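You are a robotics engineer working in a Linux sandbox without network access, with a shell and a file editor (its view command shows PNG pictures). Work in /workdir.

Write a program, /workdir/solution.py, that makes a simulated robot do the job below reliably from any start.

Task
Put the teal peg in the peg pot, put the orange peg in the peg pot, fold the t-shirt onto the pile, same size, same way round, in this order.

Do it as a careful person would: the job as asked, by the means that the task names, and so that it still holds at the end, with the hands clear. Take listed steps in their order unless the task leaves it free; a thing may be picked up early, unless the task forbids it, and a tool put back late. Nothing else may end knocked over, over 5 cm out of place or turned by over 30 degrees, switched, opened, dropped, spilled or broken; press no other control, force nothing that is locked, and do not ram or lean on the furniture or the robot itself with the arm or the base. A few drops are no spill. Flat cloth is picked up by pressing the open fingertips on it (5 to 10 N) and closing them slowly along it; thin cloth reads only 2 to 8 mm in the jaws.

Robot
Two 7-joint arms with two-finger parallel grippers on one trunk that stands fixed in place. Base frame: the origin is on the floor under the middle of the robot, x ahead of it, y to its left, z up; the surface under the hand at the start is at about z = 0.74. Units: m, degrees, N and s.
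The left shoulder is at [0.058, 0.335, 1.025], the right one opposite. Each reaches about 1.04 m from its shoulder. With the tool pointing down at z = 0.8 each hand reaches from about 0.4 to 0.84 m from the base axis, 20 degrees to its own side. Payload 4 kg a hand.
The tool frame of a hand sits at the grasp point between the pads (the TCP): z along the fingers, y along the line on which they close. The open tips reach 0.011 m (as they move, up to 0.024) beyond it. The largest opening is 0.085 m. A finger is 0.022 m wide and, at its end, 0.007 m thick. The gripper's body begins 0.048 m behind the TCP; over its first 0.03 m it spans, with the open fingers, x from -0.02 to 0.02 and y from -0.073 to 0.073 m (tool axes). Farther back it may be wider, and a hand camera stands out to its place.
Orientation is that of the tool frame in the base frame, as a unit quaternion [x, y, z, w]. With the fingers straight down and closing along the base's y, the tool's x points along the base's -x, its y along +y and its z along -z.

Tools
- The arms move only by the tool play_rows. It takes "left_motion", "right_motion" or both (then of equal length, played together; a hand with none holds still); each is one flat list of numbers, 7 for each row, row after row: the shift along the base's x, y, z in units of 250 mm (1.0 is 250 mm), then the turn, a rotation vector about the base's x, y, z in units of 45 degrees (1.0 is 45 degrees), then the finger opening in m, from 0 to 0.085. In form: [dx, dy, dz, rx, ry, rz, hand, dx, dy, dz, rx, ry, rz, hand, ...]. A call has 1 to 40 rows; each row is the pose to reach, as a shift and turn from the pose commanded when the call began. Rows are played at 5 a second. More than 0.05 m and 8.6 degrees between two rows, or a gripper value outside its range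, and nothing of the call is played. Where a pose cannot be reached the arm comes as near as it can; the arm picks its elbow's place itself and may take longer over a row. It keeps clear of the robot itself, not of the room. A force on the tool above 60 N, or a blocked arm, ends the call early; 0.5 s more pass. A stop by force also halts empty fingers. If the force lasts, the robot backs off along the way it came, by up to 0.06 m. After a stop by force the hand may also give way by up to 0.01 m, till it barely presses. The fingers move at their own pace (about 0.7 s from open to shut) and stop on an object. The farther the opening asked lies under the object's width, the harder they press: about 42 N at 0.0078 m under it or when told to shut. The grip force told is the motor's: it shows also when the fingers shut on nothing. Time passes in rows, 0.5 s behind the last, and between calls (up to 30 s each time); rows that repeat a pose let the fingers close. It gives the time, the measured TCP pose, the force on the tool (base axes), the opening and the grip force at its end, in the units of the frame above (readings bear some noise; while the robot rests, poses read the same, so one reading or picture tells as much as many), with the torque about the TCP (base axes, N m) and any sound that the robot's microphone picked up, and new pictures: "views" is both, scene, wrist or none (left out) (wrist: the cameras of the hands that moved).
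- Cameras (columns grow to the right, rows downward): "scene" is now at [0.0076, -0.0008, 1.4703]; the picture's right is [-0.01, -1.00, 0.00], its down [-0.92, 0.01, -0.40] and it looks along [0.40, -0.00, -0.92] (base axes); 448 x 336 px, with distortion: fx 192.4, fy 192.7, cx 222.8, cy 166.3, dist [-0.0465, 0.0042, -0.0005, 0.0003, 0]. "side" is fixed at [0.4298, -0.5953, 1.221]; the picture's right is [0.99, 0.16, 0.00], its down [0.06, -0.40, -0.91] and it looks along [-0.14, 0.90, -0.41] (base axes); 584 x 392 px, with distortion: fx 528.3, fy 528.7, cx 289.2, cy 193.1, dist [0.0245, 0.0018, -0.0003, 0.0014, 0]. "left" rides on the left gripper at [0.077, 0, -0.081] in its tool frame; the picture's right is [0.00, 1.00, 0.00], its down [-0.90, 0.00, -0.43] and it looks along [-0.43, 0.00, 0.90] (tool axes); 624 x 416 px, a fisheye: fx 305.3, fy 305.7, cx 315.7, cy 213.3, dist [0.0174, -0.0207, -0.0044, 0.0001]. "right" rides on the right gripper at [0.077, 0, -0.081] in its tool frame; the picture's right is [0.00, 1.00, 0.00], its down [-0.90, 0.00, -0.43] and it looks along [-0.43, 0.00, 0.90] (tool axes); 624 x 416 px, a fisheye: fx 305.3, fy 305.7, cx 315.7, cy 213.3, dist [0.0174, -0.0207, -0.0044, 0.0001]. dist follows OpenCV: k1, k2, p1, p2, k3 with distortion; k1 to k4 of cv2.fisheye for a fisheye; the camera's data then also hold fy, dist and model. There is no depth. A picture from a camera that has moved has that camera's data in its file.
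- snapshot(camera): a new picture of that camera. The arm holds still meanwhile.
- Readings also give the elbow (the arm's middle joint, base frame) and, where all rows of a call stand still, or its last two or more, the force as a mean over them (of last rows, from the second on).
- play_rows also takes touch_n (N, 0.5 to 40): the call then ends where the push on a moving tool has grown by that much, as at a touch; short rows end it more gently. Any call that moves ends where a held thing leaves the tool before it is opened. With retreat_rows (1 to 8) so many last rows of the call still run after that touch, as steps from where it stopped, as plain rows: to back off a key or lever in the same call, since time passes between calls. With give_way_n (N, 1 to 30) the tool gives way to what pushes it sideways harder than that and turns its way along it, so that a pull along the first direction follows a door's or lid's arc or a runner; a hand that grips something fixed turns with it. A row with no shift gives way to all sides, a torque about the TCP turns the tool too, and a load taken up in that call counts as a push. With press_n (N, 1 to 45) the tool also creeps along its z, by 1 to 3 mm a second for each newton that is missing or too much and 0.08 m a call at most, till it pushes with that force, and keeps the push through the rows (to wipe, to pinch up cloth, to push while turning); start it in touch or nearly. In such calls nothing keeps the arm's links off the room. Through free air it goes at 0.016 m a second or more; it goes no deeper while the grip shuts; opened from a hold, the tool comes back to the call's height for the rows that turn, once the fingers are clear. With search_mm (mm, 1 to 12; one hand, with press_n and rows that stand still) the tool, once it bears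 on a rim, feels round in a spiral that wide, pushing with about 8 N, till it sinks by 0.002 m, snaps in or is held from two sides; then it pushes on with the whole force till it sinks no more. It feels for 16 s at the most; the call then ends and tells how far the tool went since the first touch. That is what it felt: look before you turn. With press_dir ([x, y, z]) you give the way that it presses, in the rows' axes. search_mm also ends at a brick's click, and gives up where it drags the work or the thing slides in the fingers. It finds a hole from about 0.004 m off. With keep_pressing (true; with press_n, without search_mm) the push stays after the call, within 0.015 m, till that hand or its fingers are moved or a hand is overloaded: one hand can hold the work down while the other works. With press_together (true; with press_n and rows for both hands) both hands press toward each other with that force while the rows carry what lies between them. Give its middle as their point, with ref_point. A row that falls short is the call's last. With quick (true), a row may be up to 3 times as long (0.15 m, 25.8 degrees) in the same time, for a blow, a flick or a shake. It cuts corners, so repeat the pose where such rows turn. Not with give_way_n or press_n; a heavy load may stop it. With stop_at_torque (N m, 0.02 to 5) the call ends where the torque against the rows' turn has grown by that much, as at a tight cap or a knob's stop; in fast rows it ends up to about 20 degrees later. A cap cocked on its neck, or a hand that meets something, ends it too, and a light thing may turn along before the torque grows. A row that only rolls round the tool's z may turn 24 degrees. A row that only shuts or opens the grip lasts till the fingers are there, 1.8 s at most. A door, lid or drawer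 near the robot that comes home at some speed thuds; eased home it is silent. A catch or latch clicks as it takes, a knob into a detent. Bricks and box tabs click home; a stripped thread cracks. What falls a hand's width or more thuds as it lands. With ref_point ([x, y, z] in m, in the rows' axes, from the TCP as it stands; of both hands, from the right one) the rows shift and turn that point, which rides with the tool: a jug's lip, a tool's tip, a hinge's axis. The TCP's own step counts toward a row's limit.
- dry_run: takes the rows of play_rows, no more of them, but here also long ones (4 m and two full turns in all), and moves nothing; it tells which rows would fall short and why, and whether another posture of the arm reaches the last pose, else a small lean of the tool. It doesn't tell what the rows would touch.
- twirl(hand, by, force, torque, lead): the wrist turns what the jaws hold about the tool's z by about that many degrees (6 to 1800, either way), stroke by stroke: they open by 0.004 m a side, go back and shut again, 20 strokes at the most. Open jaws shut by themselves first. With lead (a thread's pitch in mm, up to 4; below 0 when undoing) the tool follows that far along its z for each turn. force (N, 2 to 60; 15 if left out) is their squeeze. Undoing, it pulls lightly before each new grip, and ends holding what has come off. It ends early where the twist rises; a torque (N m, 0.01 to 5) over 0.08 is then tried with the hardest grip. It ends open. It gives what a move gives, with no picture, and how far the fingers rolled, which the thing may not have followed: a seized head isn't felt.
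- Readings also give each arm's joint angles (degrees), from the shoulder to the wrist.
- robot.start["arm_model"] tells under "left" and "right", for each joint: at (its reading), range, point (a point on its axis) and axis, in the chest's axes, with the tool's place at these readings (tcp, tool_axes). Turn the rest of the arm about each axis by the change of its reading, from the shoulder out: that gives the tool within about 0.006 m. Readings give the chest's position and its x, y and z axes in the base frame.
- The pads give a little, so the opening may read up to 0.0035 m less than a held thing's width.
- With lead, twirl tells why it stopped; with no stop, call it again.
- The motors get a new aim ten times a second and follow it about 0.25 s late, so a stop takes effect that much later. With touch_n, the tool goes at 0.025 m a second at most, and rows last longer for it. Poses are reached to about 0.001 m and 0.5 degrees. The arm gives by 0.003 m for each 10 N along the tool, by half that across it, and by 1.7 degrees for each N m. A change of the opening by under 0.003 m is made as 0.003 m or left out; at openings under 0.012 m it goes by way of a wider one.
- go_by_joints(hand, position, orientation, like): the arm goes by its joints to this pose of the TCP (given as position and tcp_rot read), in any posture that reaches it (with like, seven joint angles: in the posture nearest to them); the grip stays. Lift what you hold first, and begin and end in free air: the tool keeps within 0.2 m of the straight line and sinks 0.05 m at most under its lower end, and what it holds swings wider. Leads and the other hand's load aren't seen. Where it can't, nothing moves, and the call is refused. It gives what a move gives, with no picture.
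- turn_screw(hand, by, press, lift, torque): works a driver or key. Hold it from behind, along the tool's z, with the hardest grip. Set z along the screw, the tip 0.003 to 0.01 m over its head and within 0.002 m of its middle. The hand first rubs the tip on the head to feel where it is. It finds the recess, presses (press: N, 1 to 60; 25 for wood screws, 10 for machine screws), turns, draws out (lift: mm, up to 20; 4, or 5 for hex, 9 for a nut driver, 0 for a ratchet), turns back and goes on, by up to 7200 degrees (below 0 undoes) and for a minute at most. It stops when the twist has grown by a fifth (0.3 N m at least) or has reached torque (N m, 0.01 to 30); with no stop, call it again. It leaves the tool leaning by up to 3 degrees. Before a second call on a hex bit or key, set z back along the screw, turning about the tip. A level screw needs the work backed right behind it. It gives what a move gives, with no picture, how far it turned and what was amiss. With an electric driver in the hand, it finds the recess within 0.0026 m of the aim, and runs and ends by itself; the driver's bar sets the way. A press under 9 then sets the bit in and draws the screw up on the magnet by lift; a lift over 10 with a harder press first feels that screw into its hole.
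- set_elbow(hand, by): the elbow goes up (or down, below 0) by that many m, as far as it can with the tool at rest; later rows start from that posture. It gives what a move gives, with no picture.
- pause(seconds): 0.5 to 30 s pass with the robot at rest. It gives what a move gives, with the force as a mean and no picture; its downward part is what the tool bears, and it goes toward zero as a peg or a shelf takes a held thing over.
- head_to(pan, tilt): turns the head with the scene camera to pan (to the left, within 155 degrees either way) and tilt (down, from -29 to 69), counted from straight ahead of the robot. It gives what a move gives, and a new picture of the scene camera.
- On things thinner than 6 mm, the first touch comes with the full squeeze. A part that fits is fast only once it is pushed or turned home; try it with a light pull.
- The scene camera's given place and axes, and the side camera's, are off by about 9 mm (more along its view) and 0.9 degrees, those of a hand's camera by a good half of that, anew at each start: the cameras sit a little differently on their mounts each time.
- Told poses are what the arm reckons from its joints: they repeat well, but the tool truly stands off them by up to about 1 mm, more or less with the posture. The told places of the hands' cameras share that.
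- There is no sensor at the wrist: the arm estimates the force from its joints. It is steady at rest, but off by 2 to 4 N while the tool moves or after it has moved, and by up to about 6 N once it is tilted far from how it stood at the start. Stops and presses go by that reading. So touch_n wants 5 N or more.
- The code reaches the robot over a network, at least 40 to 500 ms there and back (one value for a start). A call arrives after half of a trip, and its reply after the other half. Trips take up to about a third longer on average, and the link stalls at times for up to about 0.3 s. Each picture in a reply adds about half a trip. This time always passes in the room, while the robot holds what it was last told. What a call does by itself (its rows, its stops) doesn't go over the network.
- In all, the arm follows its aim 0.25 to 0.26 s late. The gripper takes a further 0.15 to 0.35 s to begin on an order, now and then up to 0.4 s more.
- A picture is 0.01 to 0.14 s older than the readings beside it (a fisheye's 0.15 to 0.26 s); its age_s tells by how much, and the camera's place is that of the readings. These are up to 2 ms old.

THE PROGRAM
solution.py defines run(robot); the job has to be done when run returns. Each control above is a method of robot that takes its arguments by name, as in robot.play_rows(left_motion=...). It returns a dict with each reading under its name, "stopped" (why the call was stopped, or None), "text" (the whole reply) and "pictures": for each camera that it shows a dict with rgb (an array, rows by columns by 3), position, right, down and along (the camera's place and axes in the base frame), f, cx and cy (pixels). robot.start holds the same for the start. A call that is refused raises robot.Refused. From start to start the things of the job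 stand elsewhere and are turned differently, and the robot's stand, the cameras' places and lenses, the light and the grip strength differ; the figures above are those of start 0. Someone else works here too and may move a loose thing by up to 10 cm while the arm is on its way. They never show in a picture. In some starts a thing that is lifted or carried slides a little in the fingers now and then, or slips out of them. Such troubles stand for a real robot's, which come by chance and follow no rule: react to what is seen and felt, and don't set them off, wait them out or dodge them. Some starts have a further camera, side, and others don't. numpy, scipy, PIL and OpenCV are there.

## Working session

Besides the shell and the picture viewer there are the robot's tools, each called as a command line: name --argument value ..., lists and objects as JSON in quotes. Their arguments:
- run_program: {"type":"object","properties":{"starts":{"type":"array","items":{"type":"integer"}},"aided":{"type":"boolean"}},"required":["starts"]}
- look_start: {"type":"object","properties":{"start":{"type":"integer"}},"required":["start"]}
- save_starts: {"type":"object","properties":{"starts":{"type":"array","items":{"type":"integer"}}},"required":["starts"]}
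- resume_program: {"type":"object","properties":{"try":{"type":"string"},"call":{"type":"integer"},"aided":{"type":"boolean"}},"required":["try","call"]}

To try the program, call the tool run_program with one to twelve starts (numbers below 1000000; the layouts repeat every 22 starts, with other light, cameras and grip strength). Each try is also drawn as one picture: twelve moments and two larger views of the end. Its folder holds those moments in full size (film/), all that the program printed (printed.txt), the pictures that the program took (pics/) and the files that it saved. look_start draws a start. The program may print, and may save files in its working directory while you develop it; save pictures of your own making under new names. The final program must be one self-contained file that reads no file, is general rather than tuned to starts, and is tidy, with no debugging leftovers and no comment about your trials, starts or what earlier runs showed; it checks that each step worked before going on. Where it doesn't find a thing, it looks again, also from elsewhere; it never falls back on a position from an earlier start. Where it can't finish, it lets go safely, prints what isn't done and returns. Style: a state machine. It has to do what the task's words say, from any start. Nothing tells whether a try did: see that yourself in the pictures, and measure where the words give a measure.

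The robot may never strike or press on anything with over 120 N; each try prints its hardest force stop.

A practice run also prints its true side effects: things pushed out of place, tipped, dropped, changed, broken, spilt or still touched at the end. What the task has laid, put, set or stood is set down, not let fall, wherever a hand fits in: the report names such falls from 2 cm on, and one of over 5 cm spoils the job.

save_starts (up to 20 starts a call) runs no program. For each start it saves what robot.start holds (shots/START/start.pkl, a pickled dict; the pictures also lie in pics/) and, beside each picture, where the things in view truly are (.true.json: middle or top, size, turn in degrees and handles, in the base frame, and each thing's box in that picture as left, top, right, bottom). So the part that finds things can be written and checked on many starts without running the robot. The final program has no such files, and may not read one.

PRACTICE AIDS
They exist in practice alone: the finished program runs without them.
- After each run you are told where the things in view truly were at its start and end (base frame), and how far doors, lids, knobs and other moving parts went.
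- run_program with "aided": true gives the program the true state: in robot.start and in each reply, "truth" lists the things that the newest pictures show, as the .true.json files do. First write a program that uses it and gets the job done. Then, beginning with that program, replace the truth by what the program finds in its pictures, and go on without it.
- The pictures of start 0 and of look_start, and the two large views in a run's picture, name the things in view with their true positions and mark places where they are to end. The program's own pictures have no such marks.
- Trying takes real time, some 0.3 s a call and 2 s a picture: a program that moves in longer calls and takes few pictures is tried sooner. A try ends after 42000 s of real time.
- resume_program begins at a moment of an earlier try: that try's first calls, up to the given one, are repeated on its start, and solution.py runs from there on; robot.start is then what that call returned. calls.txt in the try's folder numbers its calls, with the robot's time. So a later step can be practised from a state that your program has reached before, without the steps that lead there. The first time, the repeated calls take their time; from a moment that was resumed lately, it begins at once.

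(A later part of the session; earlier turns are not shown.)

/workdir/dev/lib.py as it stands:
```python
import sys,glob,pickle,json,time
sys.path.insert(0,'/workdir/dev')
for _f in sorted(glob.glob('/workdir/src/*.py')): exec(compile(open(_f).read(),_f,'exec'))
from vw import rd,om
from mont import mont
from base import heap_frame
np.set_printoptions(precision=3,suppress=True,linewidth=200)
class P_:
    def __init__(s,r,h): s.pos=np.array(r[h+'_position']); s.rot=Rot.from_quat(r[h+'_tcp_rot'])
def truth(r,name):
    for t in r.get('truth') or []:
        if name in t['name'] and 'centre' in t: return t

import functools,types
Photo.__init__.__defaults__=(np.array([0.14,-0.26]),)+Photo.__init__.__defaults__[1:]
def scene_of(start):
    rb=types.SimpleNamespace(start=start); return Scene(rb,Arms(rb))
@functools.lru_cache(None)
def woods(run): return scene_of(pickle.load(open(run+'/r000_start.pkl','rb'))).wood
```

```bash
cd /workdir; cat src/60_job.py
```

```text
# ---------------------------------------------------------------- the job

TOLERANCE, MOST_OVERHANG = 0.025, 0.015


class Job:
    """The state machine. Each state returns the next one, and the last returns None."""

    ATTEMPTS = 6

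    def __init__(self, robot):
        self.arms = Arms(robot)
        self.scene = Scene(robot, self.arms)
        self.handling = Handling(self.arms, self.scene)
        self.folding, self.stacking = Folding(self.handling), Stacking(self.handling)
        self.visits = Counter()
        self.potted = {}
        self.shirt = None
        self.stacked = False

    def run(self):
        state = self.survey
        while state:
            self.visits[state] += 1
            if self.visits[state] > self.ATTEMPTS:
                raise Stuck(f"the step {state.__name__} keeps failing")
            try:
                state = state()
            except Slipped:
                state = self.recover(state)

    def recover(self, state):
        """Lets go after a miss or a slip, and sees whether that step can be done again."""
        self.handling.put_down()
        if state in (self.spread_by_cuffs, self.straighten):
            return state
        self.shirt = self.scene.spread(self.shirt.frame, self.shirt.length)
        return self.first_ready(state)

    def first_ready(self, *states):
        """The first of these states for which the shirt lies as it must; failing all, the folding begins anew."""
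        shirt = self.shirt
        face_down = shirt.length > 0.33 and not self.scene.print_shows(shirt.outline)
        drawn_out = face_down and shirt.length > 0.39
        ready = {
            self.turn_over: shirt.length > 0.22 and shirt.span > 0.35 and 0.24 < shirt.width(0.15, 0.4) < 0.35,
            self.smooth_out: face_down and shirt.span > 0.3 and shirt.width(0.52, 0.92) > 0.2,
            self.fold_left_side: drawn_out and shirt.span > 0.26,
            self.fold_right_side: drawn_out and shirt.local[:, 1].max() < 0.125,
            self.fold_across: drawn_out and shirt.span < 0.22,
            self.stack: shirt.length < 0.3 and shirt.span < 0.25,
        }
        return next((state for state in states if ready[state]), self.spread_by_cuffs)

    def not_done(self):
        pegs = [f"the {colour} peg isn't in the pot" for colour in PEGS if colour not in self.potted]
        return pegs if self.stacked else pegs + ["the t-shirt isn't folded neatly on the pile"]

    def survey(self):
        self.scene.overview()
        self.scene.look_at_pile()
        self.scene.look_at_pot()
        return self.put_teal_peg

    def put_teal_peg(self):
        return self.put_orange_peg if self.put_peg("teal") else self.put_teal_peg

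    def put_orange_peg(self):
        if not self.put_peg("orange"):
            return self.put_orange_peg
        self.scene.look_at_mat()
        return self.spread_by_cuffs

    def put_peg(self, colour):
        """Tries to put a peg into the pot, and tells whether it lies there now."""
        scene, handling = self.scene, self.handling
        hand = self.arms.nearest(scene.pot.centre)
        middle = handling.take_peg(hand, scene.peg(colour, hand))
        if middle is None:
            return False
        for _ in range(self.ATTEMPTS):
            if not handling.holds_peg(hand) or handling.set_peg(hand, middle, self.potted.values()):
                break
            scene.look_at_pot(hand, grip=0.0)
        else:
            raise Stuck(f"the {colour} peg doesn't go into the pot")
        self.potted = scene.pegs_in_pot()
        return colour in self.potted

    def spread_by_cuffs(self):
        lane = self.scene.lane(ROOM_FACE_UP)
        self.folding.lay_by_cuffs(self.scene.heap(), lane)
        self.shirt = self.scene.spread(lane, 0.27)
        return self.first_ready(self.turn_over)

    def turn_over(self):
        lane = self.scene.lane(ROOM_FACE_DOWN)
        self.folding.lay_by_hem(self.shirt, lane)
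        self.shirt = self.scene.spread(lane, SHIRT_LENGTH)
        return self.first_ready(self.smooth_out)

    def smooth_out(self):
        lane = self.scene.lane(ROOM_FACE_DOWN)
        self.folding.lay_by_shoulders(self.shirt.centred(0.52, 0.92), lane)
        shirt = self.scene.spread(lane, SHIRT_LENGTH).centred(0.52, 0.92)
        self.shirt = shirt.through_neck()
        smooth = shirt.length > 0.405 and shirt.width(0.52, 0.92) > 0.3 and abs(shirt.neck()) < 0.025
        sleeves_out = shirt.span > CUFF_SPAN - 0.01
        if smooth and sleeves_out or self.visits[self.smooth_out] > (2 if smooth else 3):
            return self.first_ready(self.fold_left_side, self.smooth_out)
        return self.first_ready(self.smooth_out)

    def fold_left_side(self):
        self.folding.fold_side(self.shirt, "left", self.scene.pile.width / 2 - FANNING, 0.01)
        self.shirt = self.scene.spread(self.shirt.frame, self.shirt.length)
        return self.first_ready(self.fold_right_side, self.fold_left_side)

    def fold_right_side(self):
        """Makes up for half of what the left fold came out too wide or too narrow."""
        line = self.scene.pile.width / 2 - FANNING
        surplus = np.median([self.shirt.side(1, ahead) for ahead in np.linspace(0.06, 0.4, 9)]) - line
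        self.folding.fold_side(self.shirt, "right", line - np.clip(surplus / 2, -0.005, 0.012), 0.022)
        self.shirt = self.scene.spread(self.shirt.frame, self.shirt.length)
        return self.first_ready(self.fold_across, self.fold_right_side)

    def fold_across(self):
        strip, length = self.shirt.centred(0.15, 0.9), self.scene.pile.length
        self.folding.fold_across(strip, length)
        self.shirt = self.scene.spread(Frame(strip.frame.point(length, 0), strip.frame.angle), length)
        return self.first_ready(self.stack, self.fold_across)

    def stack(self):
        self.scene.look_at_pile()
        self.stacking.carry_over(self.shirt.centred(0.15, 0.8), MOST_SKEW if self.visits[self.stack] == 1 else 10)
        return self.straighten

    def straighten(self):
        """Compares the shirt with the pile, and pulls it into place if it lies off."""
        pile, outline = self.scene.pile, self.scene.on_pile()
        if outline is None or pile.distance(outline.centre) > 0:
            return self.recover(self.stack)
        box = outline.box(pile.frame.angle)
        offset = pile.frame.local(box.centre)
        surplus = np.array([box.length - pile.length, box.width - pile.width])
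        overhang, misfit = abs(offset) + surplus / 2, abs(offset) + abs(surplus) / 2
        self.stacked = max(*misfit, *abs(surplus)) <= TOLERANCE
        astray = (overhang > 0.8 * MOST_OVERHANG) | (misfit > 0.8 * TOLERANCE)
        # The open end, at the collar, gives no hold: the shirt can be pulled only back or to a side.
        astray &= [offset[0] > 0.012, abs(offset[1]) > 0.01]
        if not astray.any() or self.visits[self.straighten] > 3:
            return self.finish
        axis = (misfit * astray).argmax()
        self.stacking.shift(outline, -offset[axis] * unit(pile.frame.angle + 90 * axis))
        return self.straighten

    def finish(self):
        """Makes sure that both pegs are still in the pot, and draws the hands back."""
        self.potted = self.scene.pegs_in_pot()
        for colour in PEGS:
            if colour not in self.potted:
                self.put_peg(colour)
                return self.finish
        self.arms.rest(*HANDS)
        return None


def run(robot):
    job = Job(robot)
    try:
        job.run()
    except (Stuck, robot.Refused) as reason:
        print("Giving up:", reason)
        with suppress(Stuck, robot.Refused):
            job.handling.put_down()
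            job.arms.rest(*HANDS)
    for missing in job.not_done():
        print("Not done:", missing)
```

```bash
cd /workdir; cat dev/ev.py; cat dev/flat.py; cat dev/collect.py; cat dev/foot.py; cat dev/var.py; cat dev/build.sh; ls runs | tail -14; ls runs/017_start204 runs/017_start204/pics | head -80
```

```text
# evaluation from pics/ alone: ev.py BATCH [starts] cols [stages]
import sys,os; sys.path.insert(0,'/workdir/dev')
from lib import *
MOUNT=np.array([[0,1,0],[-.9028,0,-.4301],[-.4301,0,.9028]])
def pic(f):
    d=json.load(open(f[:-4]+'.json')); d['rgb']=cv2.imread(f)[...,::-1].copy(); return d
def pose_of(d):
    A=np.array([d['right'],d['down'],d['along']]); R=Rot.from_matrix(A.T@MOUNT); return types.SimpleNamespace(rot=R,pos=np.array(d['position'])-R.apply(CAMERA))
class Run:
    def __init__(s,b,n):
        s.dir=f'/workdir/runs/{b}_start{n}'; s.looks={}
        for f in sorted(glob.glob(s.dir+'/pics/*.png')):
            k,c=os.path.basename(f)[:-4].split('_')
            if c in HANDS: s.looks.setdefault(int(k),{})[c]=f
        P={h:pic(s.looks[0][h]) for h in HANDS}; u=np.mean([pose_of(P[h]).pos for h in HANDS],0)[:2]; g=level_grid(u+.15*unit(heading(u)),.28,45,TABLE)
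        s.wood={h:Photo(P[h]).commonest_tint(g) for h in HANDS}; s.off={}
        for h in HANDS:
            c=[]
            for k in [k for k in s.looks if k and h in s.looks[k]][:4]:
                d=pic(s.looks[k][h]); c.append(mount_offset(d,pose_of(d),.085))
                if c[-1][1]>.3: break
            s.off[h]=max(c,key=lambda t:t[1])[0]
    def photos(s,k):
        out=[]
        for h,f in s.looks[k].items():
            d=pic(f); p=pose_of(d); out.append(Photo(d,s.wood[h],s.off[h],p.pos+p.rot.apply([.011,0,tip_reach(.085)])))
        return out
def view(phs,fr,z,half,res):
    a,l=np.meshgrid(np.arange(half,-half,-res),np.arange(half,-half,-res),indexing='ij'); P3=np.dstack([fr.point(a,l),np.full_like(a,z)])
    im=np.zeros(a.shape+(3,),np.uint8); best=np.full(a.shape,9.)
    for ph in phs:
        uv=ph.project(P3).astype(np.float32); I=cv2.remap(np.ascontiguousarray(ph.data['rgb'][...,::-1]),uv[...,0],uv[...,1],cv2.INTER_CUBIC)
        d=np.linalg.norm(P3[...,:2]-ph.position[:2],axis=-1)+3*~ph.shows(ph.clear,P3); k=d<best; im[k]=I[k]; best[k]=d[k]
    return im,lambda q:np.round(np.stack([half-np.asarray(q)[...,1],half-np.asarray(q)[...,0]],-1)/res).astype(np.int32)
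ANY=Box(Frame(np.zeros(2),0),9,9); mm=lambda v:np.round(np.array(v)*1000).astype(int).tolist()
if __name__=='__main__':
  ims=[];lab=[]; mode=sys.argv[4] if len(sys.argv)>4 else 'end'
  for n in eval(sys.argv[2]):
    R=Run(sys.argv[1],n); two=[k for k in R.looks if k and len(R.looks[k])==2]
    if mode!='end':
        for k in (two if mode=='all' else [two[i] for i in eval(mode)]):
            phs=R.photos(k); c=np.mean([p.ground([[p.data['cx'],p.data['cy']*.6]],TABLE)[0] for p in phs],0); o=find_shirt(phs,c,CLOTH); c=o.centre if o else c
            ims.append(view(phs,Frame(c,0),.746,.28,.00175)[0]); lab.append(f'{n} {k}')
        continue
    pile=None; ends=[]
    for k in [k for k in R.looks if k>two[-1] and 'right' in R.looks[k]]:
        phs=R.photos(k); o=pile and find_shirt(phs,pile.centre,PILE_TOP+.012)
        if o and pile.distance(o.centre)<0: ends.append((k,phs,o))
        else: pile=find_pile(phs[0],ANY) or pile
    if not ends: print(n,'not on the pile'); continue
    for k,phs,o in ends:
        b=o.box(pile.frame.angle); L=pile.frame.local(o.points); lo,hi=L.min(0),L.max(0); h=np.array([pile.length,pile.width])/2
        print(n,'looks',len(two),'pile',mm(2*h),'size',mm([b.length,b.width]),'overhang back/collar',mm([-lo[0]-h[0],hi[0]-h[0]]),'right/left',mm([-lo[1]-h[1],hi[1]-h[1]]),'fill',round(o.area/b.length/b.width,2))
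    im,px=view(phs,pile.frame,.803,.16,.001); cv2.polylines(im,[px(np.array([[1,1],[1,-1],[-1,-1],[-1,1]])*h)],True,(255,0,0),1); ims.append(im); lab.append(f'{n}')
  cv2.imwrite('/workdir/tmp/a.png',mont(ims,int(sys.argv[3]),lab))
import sys,os; sys.path.insert(0,'/workdir/dev')
from ev import *
D=pickle.load(open('/workdir/tmp/outl.pkl','rb'))
def sp(e): return Spread(Outline(e[1],np.zeros(len(e[1]))),Frame(e[3],e[2]))
def neck2(self):
    lefts = np.arange(-0.11, 0.11, 0.002); ends = [self.end(-1, left) for left in lefts]; probes = np.array([0.022, 0.041, 0.045, 0.049, 0.066])
    def so(middle):
        corners = []
        for sign in (1, -1):
            inside, *corner, outside = np.interp(middle + sign * probes, lefts, ends); corners.append((inside + outside) / 2 - min(corner))
        return (min(corners) + np.mean(corners)) / 2
    m=max(np.arange(-0.04, 0.04, 0.001), key=so); return m,so(m)
if __name__=='__main__':
  for key,L in D.items():
    if key[0] not in sys.argv[1]: continue
    o=f'{key[0][1:]}/{key[1]}'
    for e in L[1:]:
        s=sp(e)
        if s.length<.33 or s.width(.52,.92)<.28: continue
        s=s.centred(.52,.92); m,q=neck2(s)
        o+=f" | L{s.length*1e3:.0f} n{m*1e3:.0f} q{q*1e3:.0f} sh{mm([s.end(-1,m+.115),s.end(-1,m-.115)])} sl{mm([s.local[:,1].max(),-s.local[:,1].min()])}".replace(', ',',')
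    print(o)
# caches the outlines of all two-handed looks: tmp/outl.pkl {(batch,start):[(k,points,handframe angle)]}
import sys,os; sys.path.insert(0,'/workdir/dev')
from ev import *
from multiprocessing import Pool
F='/workdir/tmp/outl.pkl'
def one(key):
    R=Run(*key); out=[]
    for k in [k for k in R.looks if k and len(R.looks[k])==2]:
        phs=R.photos(k); g=[p.ground([p.project(pose_of(p.data).pos+pose_of(p.data).rot.apply(CAMERA+.36*CLEAR_SIGHT))],CLOTH)[0] for p in phs]
        o=find_shirt(phs,np.mean(g,0),CLOTH)
        if o: out.append((k,o.points,heading(g[0]-g[1])-90,np.mean(g,0)))
    return key,out
if __name__=='__main__':
    D=pickle.load(open(F,'rb')) if os.path.exists(F) else {}
    keys=[(b,int(d.split('start')[-1])) for b in sys.argv[1].split(',') for d in sorted(glob.glob(f'/workdir/runs/{b}_start*'))]
    with Pool(2) as p: D.update(dict(p.map(one,[k for k in keys if k not in D])))
    pickle.dump(D,open(F,'wb'))


# ---- development harness
import time, os, re, sys, pickle, traceback
T0 = time.time()
N = int(re.search(r"start(\d+)", os.getcwd()).group(1))
LOG = open('log.txt', 'w')
TAG = ['init']; CNT = [0]
def log(*a):
    print(*a, file=LOG, flush=True)
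class Spy:
    def __init__(s, robot):
        s.r = robot; s.start = robot.start; s.Refused = robot.Refused
    def __getattr__(s, name):
        f = getattr(s.r, name)
        def g(**k):
            CNT[0] += 1
            try: r = f(**k)
            except s.Refused as e:
                log(CNT[0], TAG[0], name, 'REFUSED', e); raise
            n = max([len(k[m]) // 7 for m in ('left_motion', 'right_motion') if m in k], default=0)
            who = sys._getframe(1); chain = []
            while who and len(chain) < 6:
                chain.append(who.f_code.co_name); who = who.f_back
            chain = [c for c in chain if c not in ('play', 'move', 'g', 'run', '<lambda>', 'w')][:2]
            if 'left_position' in r:
                log(f"{CNT[0]} [+{time.time()-T0:.0f}] {TAG[0]} {'<'.join(chain)} {name} n{n} t{r['time_s']} {r['stopped'] or ''}",
                    *[f"| {h[0]} {np.round(r[h+'_position'],3).tolist()} F{r[h+'_wrist_force']} w{r[h+'_gripper_width']} j{np.round(r[h+'_joint angles']).astype(int).tolist()}" for h in HANDS if name != 'play_rows' or h + '_motion' in k])
            for l in r['text'].split('\n'):
                if not re.match(r'(time_s|left_|right_|left joints|right joints|chest|head pan)', l): log('     !', l[:300])
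            if r.get('pictures'):
                for t in r.get('truth') or []:
                    if 'yellow' in t['name'] and 'own_corners' in t: log('      TRUE own', t['own_corners'], 'neck', t['neck'], 'open', t['lies_open'], 'top', t['top_z'], 'corners', t['corners']); break
                pickle.dump(r, open(f'r{CNT[0]:03d}_{TAG[0]}.pkl', 'wb'))
            return r
        return g
def _wrap_state(name):
    f = getattr(Job, name)
    def w(self):
        TAG[0] = name; log('==', name); return f(self)
    w.__name__ = name; setattr(Job, name, w)
for _n, _v in list(vars(Job).items()):
    if callable(_v) and hasattr(_v, '__code__') and _v.__code__.co_argcount == 1 and _n not in ('run', 'not_done', 'first_ready'): _wrap_state(_n)
_recover = Job.recover
def recover(self, state):
    log('== RECOVER', traceback.format_exc().split('\n')[-6:-2]); return _recover(self, state)
Job.recover = recover
_carry = Handling.carry
def carry(self, *a, **k):
    _carry(self, *a, **k)
    if SNAP and 'side' in self.arms.robot.start['pictures']: self.arms.robot.snapshot(camera='side')
Handling.carry = carry
_pinch = Handling.pinch
def pinch(self, grips, *a, **k):
    c = CNT[0] + 1; ok = _pinch(self, grips, *a, **k)
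    log('    PINCH', dict(tag=TAG[0], call=c, hands={h: (p.tips.round(4).tolist(), round(float(p.yaw), 1), float(p.grip), float(self.arms.width(h))) for h, p in ((h, g.pose) for h, g in ok.items())}))
    return ok
Handling.pinch = pinch
_flight = Transfer.flight
def flight(self):
    log('    SHORT', round(float(self.shortfall), 3), self.skew, self.behind); return _flight(self)
Transfer.flight = flight
_shift = Stacking.shift
def shift(self, outline, by):
    log('    SHIFT', np.round(by, 4).tolist()); return _shift(self, outline, by)
Stacking.shift = shift
_finish = Job.finish
def finish(self):
    log('    STACKED', self.stacked)
    while NUDGES:
        TAG[0] = 'nudge'; pile = self.scene.pile
        outline = find_shirt(self.scene.photos, pile.centre, PILE_TOP + 0.012)
        self.stacking.shift(outline, pile.frame.point(*NUDGES.pop(0)) - pile.centre); self.scene.on_pile()
    return _finish(self)
Job.finish = finish
def _spy_result(cls, name):
    f = getattr(cls, name)
    def w(self, *a, **k):
        v = f(self, *a, **k)
        d = lambda fr: dict(origin=np.round(fr.origin, 4).tolist(), angle=round(float(fr.angle), 1))
        if isinstance(v, Frame): log('   ', name, d(v))
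        elif isinstance(v, Box): log('   ', name, a[0], d(v.frame), round(v.length, 3), round(v.width, 3))
        elif isinstance(v, Spread): log('   ', name, d(v.frame), 'len', round(v.length, 3), 'area', round(v.outline.area, 4))
        pickle.dump({h: self.offset[h] for h in HANDS}, open('offsets.pkl', 'wb'))
        return v
    setattr(cls, name, w)
for _n in ('lane', 'search', 'spread'): _spy_result(Scene, _n)
def resume(robot, batch, call, state):
    d = f'/workdir/runs/{batch}_start{N}'
    first = pickle.load(open(d + '/r000_start.pkl', 'rb')); pickle.dump(first, open('r000_start.pkl', 'wb'))
    spy = Spy(robot); spy.start = {**first, **robot.start}; CNT[0] = call
    job = Job(spy); scene = job.scene; spy.start = first; scene.wood = Job(spy).scene.wood
    scene.offset = pickle.load(open(d + '/offsets.pkl', 'rb')); scene.clarity = both(lambda h: 1.0)
    scene.table = find_table(Photo(first['pictures']['scene'], scene.wood['scene']))
    keep = {}
    for l in open(d + '/log.txt'):
        m = re.match(r'(\d+) \[', l)
        if m and int(m.group(1)) > call: break
        m = re.match(r' +(search \w+|spread) (\{.*\}) (?:len )?(\S+) (?:area )?(\S+)', l)
        if m: keep[m.group(1)] = l; f = eval(m.group(2)); keep[m.group(1), 0] = Box(Frame(np.array(f['origin']), f['angle']), float(m.group(3)), float(m.group(4)))
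    for k, l in keep.items():
        if isinstance(k, str): log(l.rstrip())
    scene.pile, scene.pot = keep['search pile', 0], keep['search pot', 0]; scene.mat = scene.pot
    scene.roughly.update(pile=scene.pile.centre, pot=scene.pot.centre)
    b = keep['spread', 0]
    pickle.dump(robot.start, open(f'r{call:03d}_resumed.pkl', 'wb')); pickle.dump(scene.offset, open('offsets.pkl', 'wb'))
    if all(h in robot.start['pictures'] for h in HANDS):
        job.shirt = Spread(find_shirt([scene.photo(h) for h in HANDS], b.frame.point(b.length / 2, 0), CLOTH), b.frame)
        job.shirt = job.shirt.centred(*((0.52, 0.92) if 'side' in state or 'smooth' in state else (0.15, 0.8))) if state != 'fold_right_side' else job.shirt
    job.survey = getattr(job, state)
    try: job.run()
    except Stuck as reason: print('Stuck:', reason)
_run = run
def run(robot):
    globals().update(VAR.get(N, {})); log(VAR.get(N, {}))
    try:
        if N in RESUME: return resume(robot, *RESUME[N])
        pickle.dump(robot.start, open('r000_start.pkl', 'wb'))
        _run(Spy(robot))
    except Exception:
        log(traceback.format_exc()); print(traceback.format_exc()[-300:])
SNAP = True
RESUME = {}
NUDGES = []
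_U = dict(BEST_SKEW=0, CARRY_LEAN=20, LANDING=[(0.0, 0.11, 0.022), (0.0, 0.05, 0.022), (0.0, 0.02, 0.012), (0.0, 0.01, 0.0)])
_F = [(-0.01, 0.12, 0.0), (-0.01, 0.08, 0.0), (0.02, 0.035, 0.0), (0.02, 0.02, 0.0), (0.0, 0.01, 0.0)]
_B = [(0.01, 0.12, 0.0), (0.01, 0.08, 0.0), (-0.02, 0.035, 0.0), (-0.02, 0.02, 0.0), (0.0, 0.01, 0.0)]
VAR = {88: dict(NUDGES=[(0.02, 0)]), 91: dict(HEM_SWEEP=.05, NUDGES=[(0, 0.02)]), 99: dict(), 100: dict(HEM_SWEEP=.05), 81: dict(NUDGES=[(-0.02, 0)]),
       84: dict(BEST_SKEW=20, HEM_SWEEP=.05, NUDGES=[(0, -0.02)]), 94: dict(BEST_SKEW=20),
       90: dict(_U), 92: dict(_U, HEM_SWEEP=.05),
       96: dict(BEST_SKEW=0, LANDING=_F, HEM_SWEEP=.05), 98: dict(BEST_SKEW=0, LANDING=_B), 89: dict(BEST_SKEW=20, LANDING=_B, HEM_SWEEP=.05)}
cd /workdir; cat src/*.py dev/foot.py dev/var.py > solution.py
016_start98
016_start99
017_start200
017_start201
017_start202
017_start203
017_start204
017_start205
017_start206
017_start207
017_start208
017_start209
017_start210
017_start211
runs/017_start204:
calls.txt
film
film.png
pics
printed.txt
solution.py

runs/017_start204/pics:
000_left.json
000_left.png
000_right.json
000_right.png
000_scene.json
000_scene.png
000_side.json
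000_side.png
006_scene.json
006_scene.png
007_right.json
007_right.png
009_left.json
009_left.png
011_left.json
011_left.png
022_left.json
022_left.png
023_left.json
023_left.png
036_left.json
036_left.png
037_left.json
037_left.png
040_right.json
040_right.png
051_left.json
051_left.png
051_right.json
051_right.png
061_left.json
061_left.png
061_right.json
061_right.png
072_left.json
072_left.png
072_right.json
072_right.png
089_left.json
089_left.png
089_right.json
089_right.png
104_left.json
104_left.png
104_right.json
104_right.png
111_left.json
111_left.png
111_right.json
111_right.png
115_right.json
115_right.png
125_right.json
125_right.png
127_left.json
127_left.png
```

```bash
cd /workdir; cat dev/fake2.py; ls dev
```

```text
# offline stand-in: kinematics + flat rendering + scripted cloth
import sys,pickle,json,os,copy,io,contextlib,traceback
sys.path.insert(0,'/workdir/dev')
import numpy as np,cv2
from scipy.spatial.transform import Rotation as Rot
from kin import Kin
from base import heap_frame
H=('left','right')
def u(a): return np.array([np.cos(np.radians(a)),np.sin(np.radians(a))])
def place(o,a,P): P=np.asarray(P,float); return np.asarray(o)[:2]+P[:,:1]*u(a)+P[:,1:]*u(a+90)
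def rect(o,a,l,w): return place(o,a,[(l/2,w/2),(-l/2,w/2),(-l/2,-w/2),(l/2,-w/2)])
def sym(h): return h+[(a,-l) for a,l in h[::-1]]
HEAP=[(0.008,0.117),(-0.04,0.115),(-0.09,0.095),(-0.09,0.07),(-0.11,0.02),(-0.09,-0.04),(-0.05,-0.08),(0,-0.105),(0.033,-0.111),(0.1,-0.04),(0.11,0.02),(0.09,0.05),(0.015,0.06)]
LAY1=sym([(-0.2,0.155),(0,0.155),(-0.005,0.215),(0.02,0.21),(0.075,0.135),(0.11,0.045)])
FLAT=sym([(0,0.045),(0.012,0.06),(0.042,0.135),(0.13,0.226),(0.195,0.17),(0.185,0.155),(0.435,0.155)])
def segd(a,b,c,d):
    t=np.linspace(0,1,9)[:,None];P=a+(b-a)*t;v=d-c;s=np.clip((P-c)@v/max(v@v,1e-12),0,1)[:,None]
    return np.linalg.norm(P-c-s*v,axis=1).min()
PILES=pickle.load(open('/workdir/tmp/world.pkl','rb'))
class Fake:
    class Refused(Exception): pass
    def __init__(s,n):
        s.start=pickle.load(open(f'/workdir/shots/{n}/start.pkl','rb')); s.W=copy.deepcopy(PILES[n%22])
        s.K={h:Kin(s.start,h) for h in H}; s.q={h:s.K[h].q0.copy() for h in H}
        s.cmd={h:(np.array(s.start[h+'_position']),Rot.from_quat(s.start[h+'_tcp_rot'])) for h in H}
        s.g={h:0.085 for h in H}; s.held={h:None for h in H}; s.t=0; s.stage=0; s.awake=0; s.calls=0; s.npics=0
        s.cloth=place(*s.W['heap'],HEAP); s.cz=0.744; s.rays={}; s.tag=''; s.stat={}; s.info={}; s.head=s.start['head pan, tilt']
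    def worst(s,k,v):
        d=s.stat.setdefault(s.tag,{}); 
        if v<d.get(k,9e9): d[k]=v; s.info[s.tag,k]=f"(c{s.calls} "+' '.join(f'{np.round(s.cmd[h][0],2)}' if k!='lim' else f'{np.degrees(s.q[h]).round().astype(int)}' for h in H)+')'
    def caps(s,h):
        p,R,_,P=s.K[h].fk(s.q[h]); z=R[:,2]; w=s.g[h]/2+0.025
        return [(P[1],P[3],.046),(P[3],P[5],.046),(P[5],p-.12*z,.046),(p-.12*z,p-.07*z,.038),(p-.05*z+R[:,1]*(w-.01),p-.05*z-R[:,1]*(w-.01),.02),(p-.04*z,p+.012*z,.012),(p+R@[.077,0,-.09],p+R@[.04,0,-.1],.02)]
    def check(s):
        C={h:s.caps(h) for h in H}
        s.worst('arms',min(segd(a,b,c,d)-r-r2 for a,b,r in C['left'] for c,d,r2 in C['right']))
        for h in H:
            s.worst('lim',np.degrees(np.minimum(s.q[h]-s.K[h].lim[:,0],s.K[h].lim[:,1]-s.q[h])[[0,1,2,4,5,6]].min()))
            s.worst('-j3',-abs(np.degrees(s.q[h][2])))
            for i,(a,b,r) in enumerate(C[h][2:]):
                P=np.linspace(a,b,5)
                if i!=3: s.worst('table',P[:,2].min()-r-0.74)
                for k,(l,w,top) in (('pot',(.12,.1,.786)),('pile',(.26,.21,.791))):
                    if i==3 and (k=='pot' and 'peg' in s.tag or k=='pile' and s.tag.startswith('st')): continue
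                    o,an=s.W[k]; L=np.abs((P[:,:2]-o)@np.array([u(an),u(an+90)]).T)-[l/2,w/2]
                    s.worst(k,np.linalg.norm(np.maximum(np.c_[L,P[:,2]-top],0),axis=1).min()-r)
    def tips(s,h): return s.cmd[h][0]+s.cmd[h][1].apply([0,0,.024])
    def reply(s,cams,text=''):
        r={'stopped':None,'text':text,'time_s':round(s.t,1),'pictures':{}}; s.calls+=1
        for h in H:
            r[h+'_position']=s.cmd[h][0].tolist(); r[h+'_tcp_rot']=s.cmd[h][1].as_quat().tolist(); r[h+'_wrist_force']=[0,0,0];r[h+'_grasp_force']=0
            r[h+'_gripper_width']=s.g[h] if s.g[h]>0 or not s.held[h] else (0.007 if s.held[h][0]=='cloth' else 0.0187); r[h+'_joint angles']=np.degrees(s.q[h]).round(1).tolist()
        if os.environ.get('V'): sys.stderr.write(f"{s.tag[:14]:14s} "+' | '.join(f"{np.round(s.cmd[h][0],2)} {np.degrees(s.q[h]).round().astype(int)}" for h in H)+'\n')
        for c in cams: r['pictures'][c]=s.render(c); s.npics+=1
        return r
    def render(s,c):
        p=dict(s.start['pictures'][c])
        if c=='scene':
            A=Rot.from_euler('ZY',[s.head[0],s.head[1]],degrees=True).as_matrix(); p['right'],p['down'],p['along']=-A[:,1],-A[:,2],A[:,0]
        else:
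            pos,R=s.cmd[c]; p['position']=pos+R.apply([.077,0,-.081]); p['right'],p['down'],p['along']=R.apply([[0,1,0],[-.9028,0,-.4301],[-.4301,0,.9028]])
        hh,ww=p['rgb'].shape[:2]
        if c not in s.rays:
            Km=np.array([[p['f'],0,p['cx']],[0,p['fy'],p['cy']],[0,0,1.]]);px=np.dstack(np.meshgrid(np.arange(ww),np.arange(hh))).reshape(-1,1,2).astype(float)
            f=(cv2.fisheye.undistortPoints if p['model']=='fisheye' else cv2.undistortPoints)(px,Km,np.array(p['dist'],float))[:,0]; s.rays[c]=np.c_[np.clip(f,-10,10),np.ones(len(f))].astype(np.float32)
        d=s.rays[c]@np.array([p['right'],p['down'],p['along']],np.float32); d=d[:,:2]/np.minimum(d[:,2:],-0.05)
        im=np.full((hh,ww,3),115,np.uint8)
        def paint(poly,z,col):
            lo=poly.min(0)-.01;res=max(0.0007,np.ptp(poly,axis=0).max()/700);M=np.zeros(tuple((np.ptp(poly,axis=0)[::-1]/res+.02/res).astype(int)+2),np.uint8);cv2.fillPoly(M,[np.round((poly-lo)/res).astype(np.int32)],1)
            g=((np.array(p['position'][:2])-lo+d*(z-p['position'][2]))/res).astype(np.float32).reshape(hh,ww,2)
            im[cv2.remap(M,g[...,0],g[...,1],cv2.INTER_NEAREST)>0]=col
        W=s.W
        paint(rect(*W['table'],.8,1.2),.74,(184,160,123)); paint(rect(*W['mat'],.14,.24),.746,(110,125,140))
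        paint(rect(*W['pile'],.218,.178),.782,(70,110,190)); paint(rect(W['pile'][0]-.07*u(W['pile'][1]),0,.03,.03),.791,(200,50,60))
        paint(rect(*W['pot'],.12,.1),.786,(170,25,35))
        for k,col in (('teal',(30,150,160)),('orange',(235,120,50))):
            if not any(v and v[0]==k for v in s.held.values()): paint(rect(*W[k],.076,.02),.753,col)
        paint(s.cloth,s.cz,(215,190,55)); p['rgb']=im; return p
    def released(s,T):
        s.stage+=1
        if len(T)==2: m=(T['left']+T['right'])[:2]/2; d=T['left']-T['right']; a=np.degrees(np.arctan2(d[1],d[0]))-90
        t=s.tag
        if t=='spread_by_cuffs': s.cloth=place(m,a,LAY1); return
        if t in('turn_over','smooth_out'): s.o=m-u(a)*(0.41 if t=='turn_over' else 0.065); s.a=a; s.loc=np.array(FLAT)
        if t=='fold_left_side': s.loc[:,1]=np.minimum(s.loc[:,1],.095)
        if t=='fold_right_side': s.loc[:,1]=np.maximum(s.loc[:,1],-.095)
        if t.startswith('fold_across'):
            if (m-s.o)@u(s.a)>.229: s.loc[:,0]=np.where(s.loc[:,0]>.229,.229,.458-s.loc[:,0])
            else: s.loc[:,0]=np.minimum(s.loc[:,0],.229)
        if t.startswith('st'): s.cloth=rect(*s.W['pile'],.222,.185); s.cz=.797
        else: s.cloth=place(s.o,s.a,s.loc)
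    def play_rows(s,views=None,**k):
        M={h:np.array(k[h+'_motion']).reshape(-1,7) for h in H if h+'_motion' in k}; n=len(list(M.values())[0]); assert 1<=n<=40 and all(len(m)==n for m in M.values())
        O=dict(s.cmd); text=''; stop=None
        for i in range(n):
            rel={}
            for h,m in M.items():
                p=O[h][0]+m[i,:3]*.25; R=Rot.from_rotvec(m[i,3:6]*45,degrees=True)*O[h][1]
                d=np.linalg.norm(p-s.cmd[h][0]);a=np.degrees((R*s.cmd[h][1].inv()).magnitude()); assert d<=.05 and a<=8.6,(d,a)
                s.q[h],e,er=s.K[h].step(s.q[h],p,R.as_matrix()); s.cmd[h]=(p,R)
                s.worst('-err',-e)
                if m[i,6]==0 and s.g[h]>0:
                    t=s.tips(h)
                    for c in ('teal','orange'):
                        if np.linalg.norm(t[:2]-s.W[c][0])<.03: s.held[h]=(c,R.inv().apply(np.r_[s.W[c][0],.753]-p),R.inv().apply(np.r_[u(s.W[c][1]),0]))
                    if not s.held[h] and t[2]<.8 and cv2.pointPolygonTest(s.cloth.astype(np.float32),tuple(t[:2]),True)>-.013: s.held[h]=('cloth',)
                    s.t+=.7
                if m[i,6]>0 and s.held[h]:
                    if s.held[h][0]=='cloth': rel[h]=s.tips(h)
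                    else: v=R.apply(s.held[h][2]); s.W[s.held[h][0]]=((p+R.apply(s.held[h][1]))[:2],np.degrees(np.arctan2(v[1],v[0])))
                    s.held[h]=None
                s.g[h]=m[i,6]
            if rel: s.released(rel); s.awake+=1.5
            s.check(); s.t+=.2
            if any(v and v[0]=='cloth' for v in s.held.values()): s.awake+=.2
        s.t+=.75
        if any(v and v[0]=='cloth' for v in s.held.values()): s.awake+=1.1
        return s.reply({'wrist':list(M),'both':list(M)+['scene'],'scene':['scene'],None:[]}[views],text)
    def go_by_joints(s,hand,position,orientation,like):
        R=Rot.from_quat(orientation); s.q[hand]=s.K[hand].step(np.radians(like),np.array(position),R.as_matrix(),iters=30)[0]; s.cmd[hand]=(np.array(position),R); s.t+=4; s.worst('unwind',1)
        return s.reply([])
    def head_to(s,pan,tilt): s.head=(pan,tilt); s.t+=1.5; return s.reply(['scene'])
    def pause(s,seconds): s.t+=seconds; return s.reply([])
def one(n,patch):
    G={'__name__':'sol'}; import glob,types
    m=types.ModuleType('sol'); sys.modules['sol']=m; G=m.__dict__
    for f in sorted(glob.glob('/workdir/src/*.py')): exec(compile(open(f).read(),f,'exec'),G)
    G['Photo'].commonest_tint=lambda *a:np.array([.137,-.256])
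    G['mount_offset']=lambda *a:(np.zeros(3),0.5)
    G['log']=lambda *a:print(*a[:4]) if 'SHORT' in a[0] else None; G['TAG']=['']
    if patch: G.update(patch)
    R=Fake(n); J=G['Job']; fl=G['Transfer'].flight
    G['Transfer'].flight=lambda t:(print('short',round(t.shortfall,3),'skew',t.skew),fl(t))[1]
    for name in [k for k,v in vars(J).items() if callable(v) and v.__code__.co_argcount==1 and k not in('run','__init__','not_done','first_ready')]:
        def w(f,name=name):
            def g(self): R.tag=name; return f(self)
            g.__name__=name; return g
        setattr(J,name,w(getattr(J,name)))
    o=io.StringIO()
    with contextlib.redirect_stdout(o):
        try: G['run'](R)
        except Exception: print(' '.join(traceback.format_exc().split()[-30:]))
    LIM={'arms':.02,'lim':6,'-j3':-110,'table':.004,'pot':.006,'pile':.006,'-err':-.003,'unwind':2}
    bad=[f"{t}:{k}={v:.3g}{R.info[t,k] if k!='unwind' else ''}" for t,d in R.stat.items() for k,v in d.items() if v<LIM[k] and k!='unwind' and not(t=='survey' and k in('unwind','-j3'))]
    return f"{n} stage {R.stage} t {R.t:.0f} awake {R.awake:.0f} calls {R.calls} pics {R.npics} {' '.join(bad)} | {o.getvalue().strip()[-600:]}"
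if __name__=='__main__':
    from multiprocessing import Pool
    patch=eval(sys.argv[2]) if len(sys.argv)>2 else {}
    with Pool(2) as p:
        for l in p.starmap(one,[(n,patch) for n in eval(sys.argv[1])]): print(l)
across.py
allpics.py
base.py
bites.py
build.sh
cache.py
collect.py
dbg.py
e1.py
e2.py
e3.py
ed.py
ev.py
exp.py
fake.py
fake2.py
fake3.py
fakeres.py
fin.py
final.py
flat.py
folds.py
folds2.py
foot.py
hmap.py
kin.py
lib.py
looks.py
mont.py
neck.py
nudge.py
pins.py
plan.py
ready.py
shrink.py
sides.py
v1.py
v2.py
v3.py
var.py
vw.py
```

```bash
cd /workdir; python dev/ev.py 017 "[200,204,210]" 6 all; python dev/flat.py 017
```

```text
17/200 | L445 n-7 q7 sh[24,43] sl[235,228] | L442 n1 q12 sh[32,33] sl[199,236] | L442 n-1 q12 sh[32,36] sl[217,233]
17/201 | L432 n5 q7 sh[34,36] sl[237,215] | L442 n-5 q9 sh[36,39] sl[223,240]
17/202 | L449 n10 q11 sh[50,28] sl[204,224] | L428 n11 q8 sh[38,20] sl[198,238] | L423 n11 q9 sh[30,17] sl[207,234]
17/203 | L442 n-4 q10 sh[30,37] sl[230,223] | L438 n-9 q7 sh[33,38] sl[217,209] | L438 n3 q8 sh[36,31] sl[240,223]
17/204 | L449 n10 q11 sh[54,32] sl[195,223] | L422 n-8 q4 sh[36,23] sl[224,237]
17/205 | L454 n-10 q11 sh[33,43] sl[224,242] | L442 n4 q11 sh[33,31] sl[233,217]
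17/206 | L445 n-6 q6 sh[31,34] sl[236,231] | L438 n1 q8 sh[31,29] sl[205,236]
17/207 | L444 n-2 q9 sh[34,34] sl[202,219] | L432 n-1 q7 sh[30,23] sl[192,229] | L431 n6 q9 sh[32,20] sl[205,228]
17/208 | L448 n-6 q10 sh[35,54] sl[236,215] | L435 n-25 q11 sh[25,44] sl[191,230] | L434 n-8 q9 sh[29,36] sl[210,230]
17/209 | L419 n-12 q7 sh[26,39] sl[240,218] | L438 n-3 q12 sh[35,36] sl[197,228] | L431 n-11 q8 sh[27,37] sl[213,196] | L429 n-12 q9 sh[24,35] sl[218,202]
17/210 | L415 n9 q12 sh[110,34] sl[181,214] | L407 n17 q3 sh[48,5] sl[160,213] | L403 n-31 q2 sh[21,12] sl[160,213] | L396 n-25 q3 sh[22,9] sl[161,207] | L393 n25 q3 sh[52,2] sl[161,208] | L390 n-38 q3 sh[19,8] sl[163,215] | L440 n33 q5 sh[34,149] sl[241,169]
17/211 | L445 n0 q10 sh[36,35] sl[234,242] | L437 n-4 q7 sh[38,37] sl[207,246]
```

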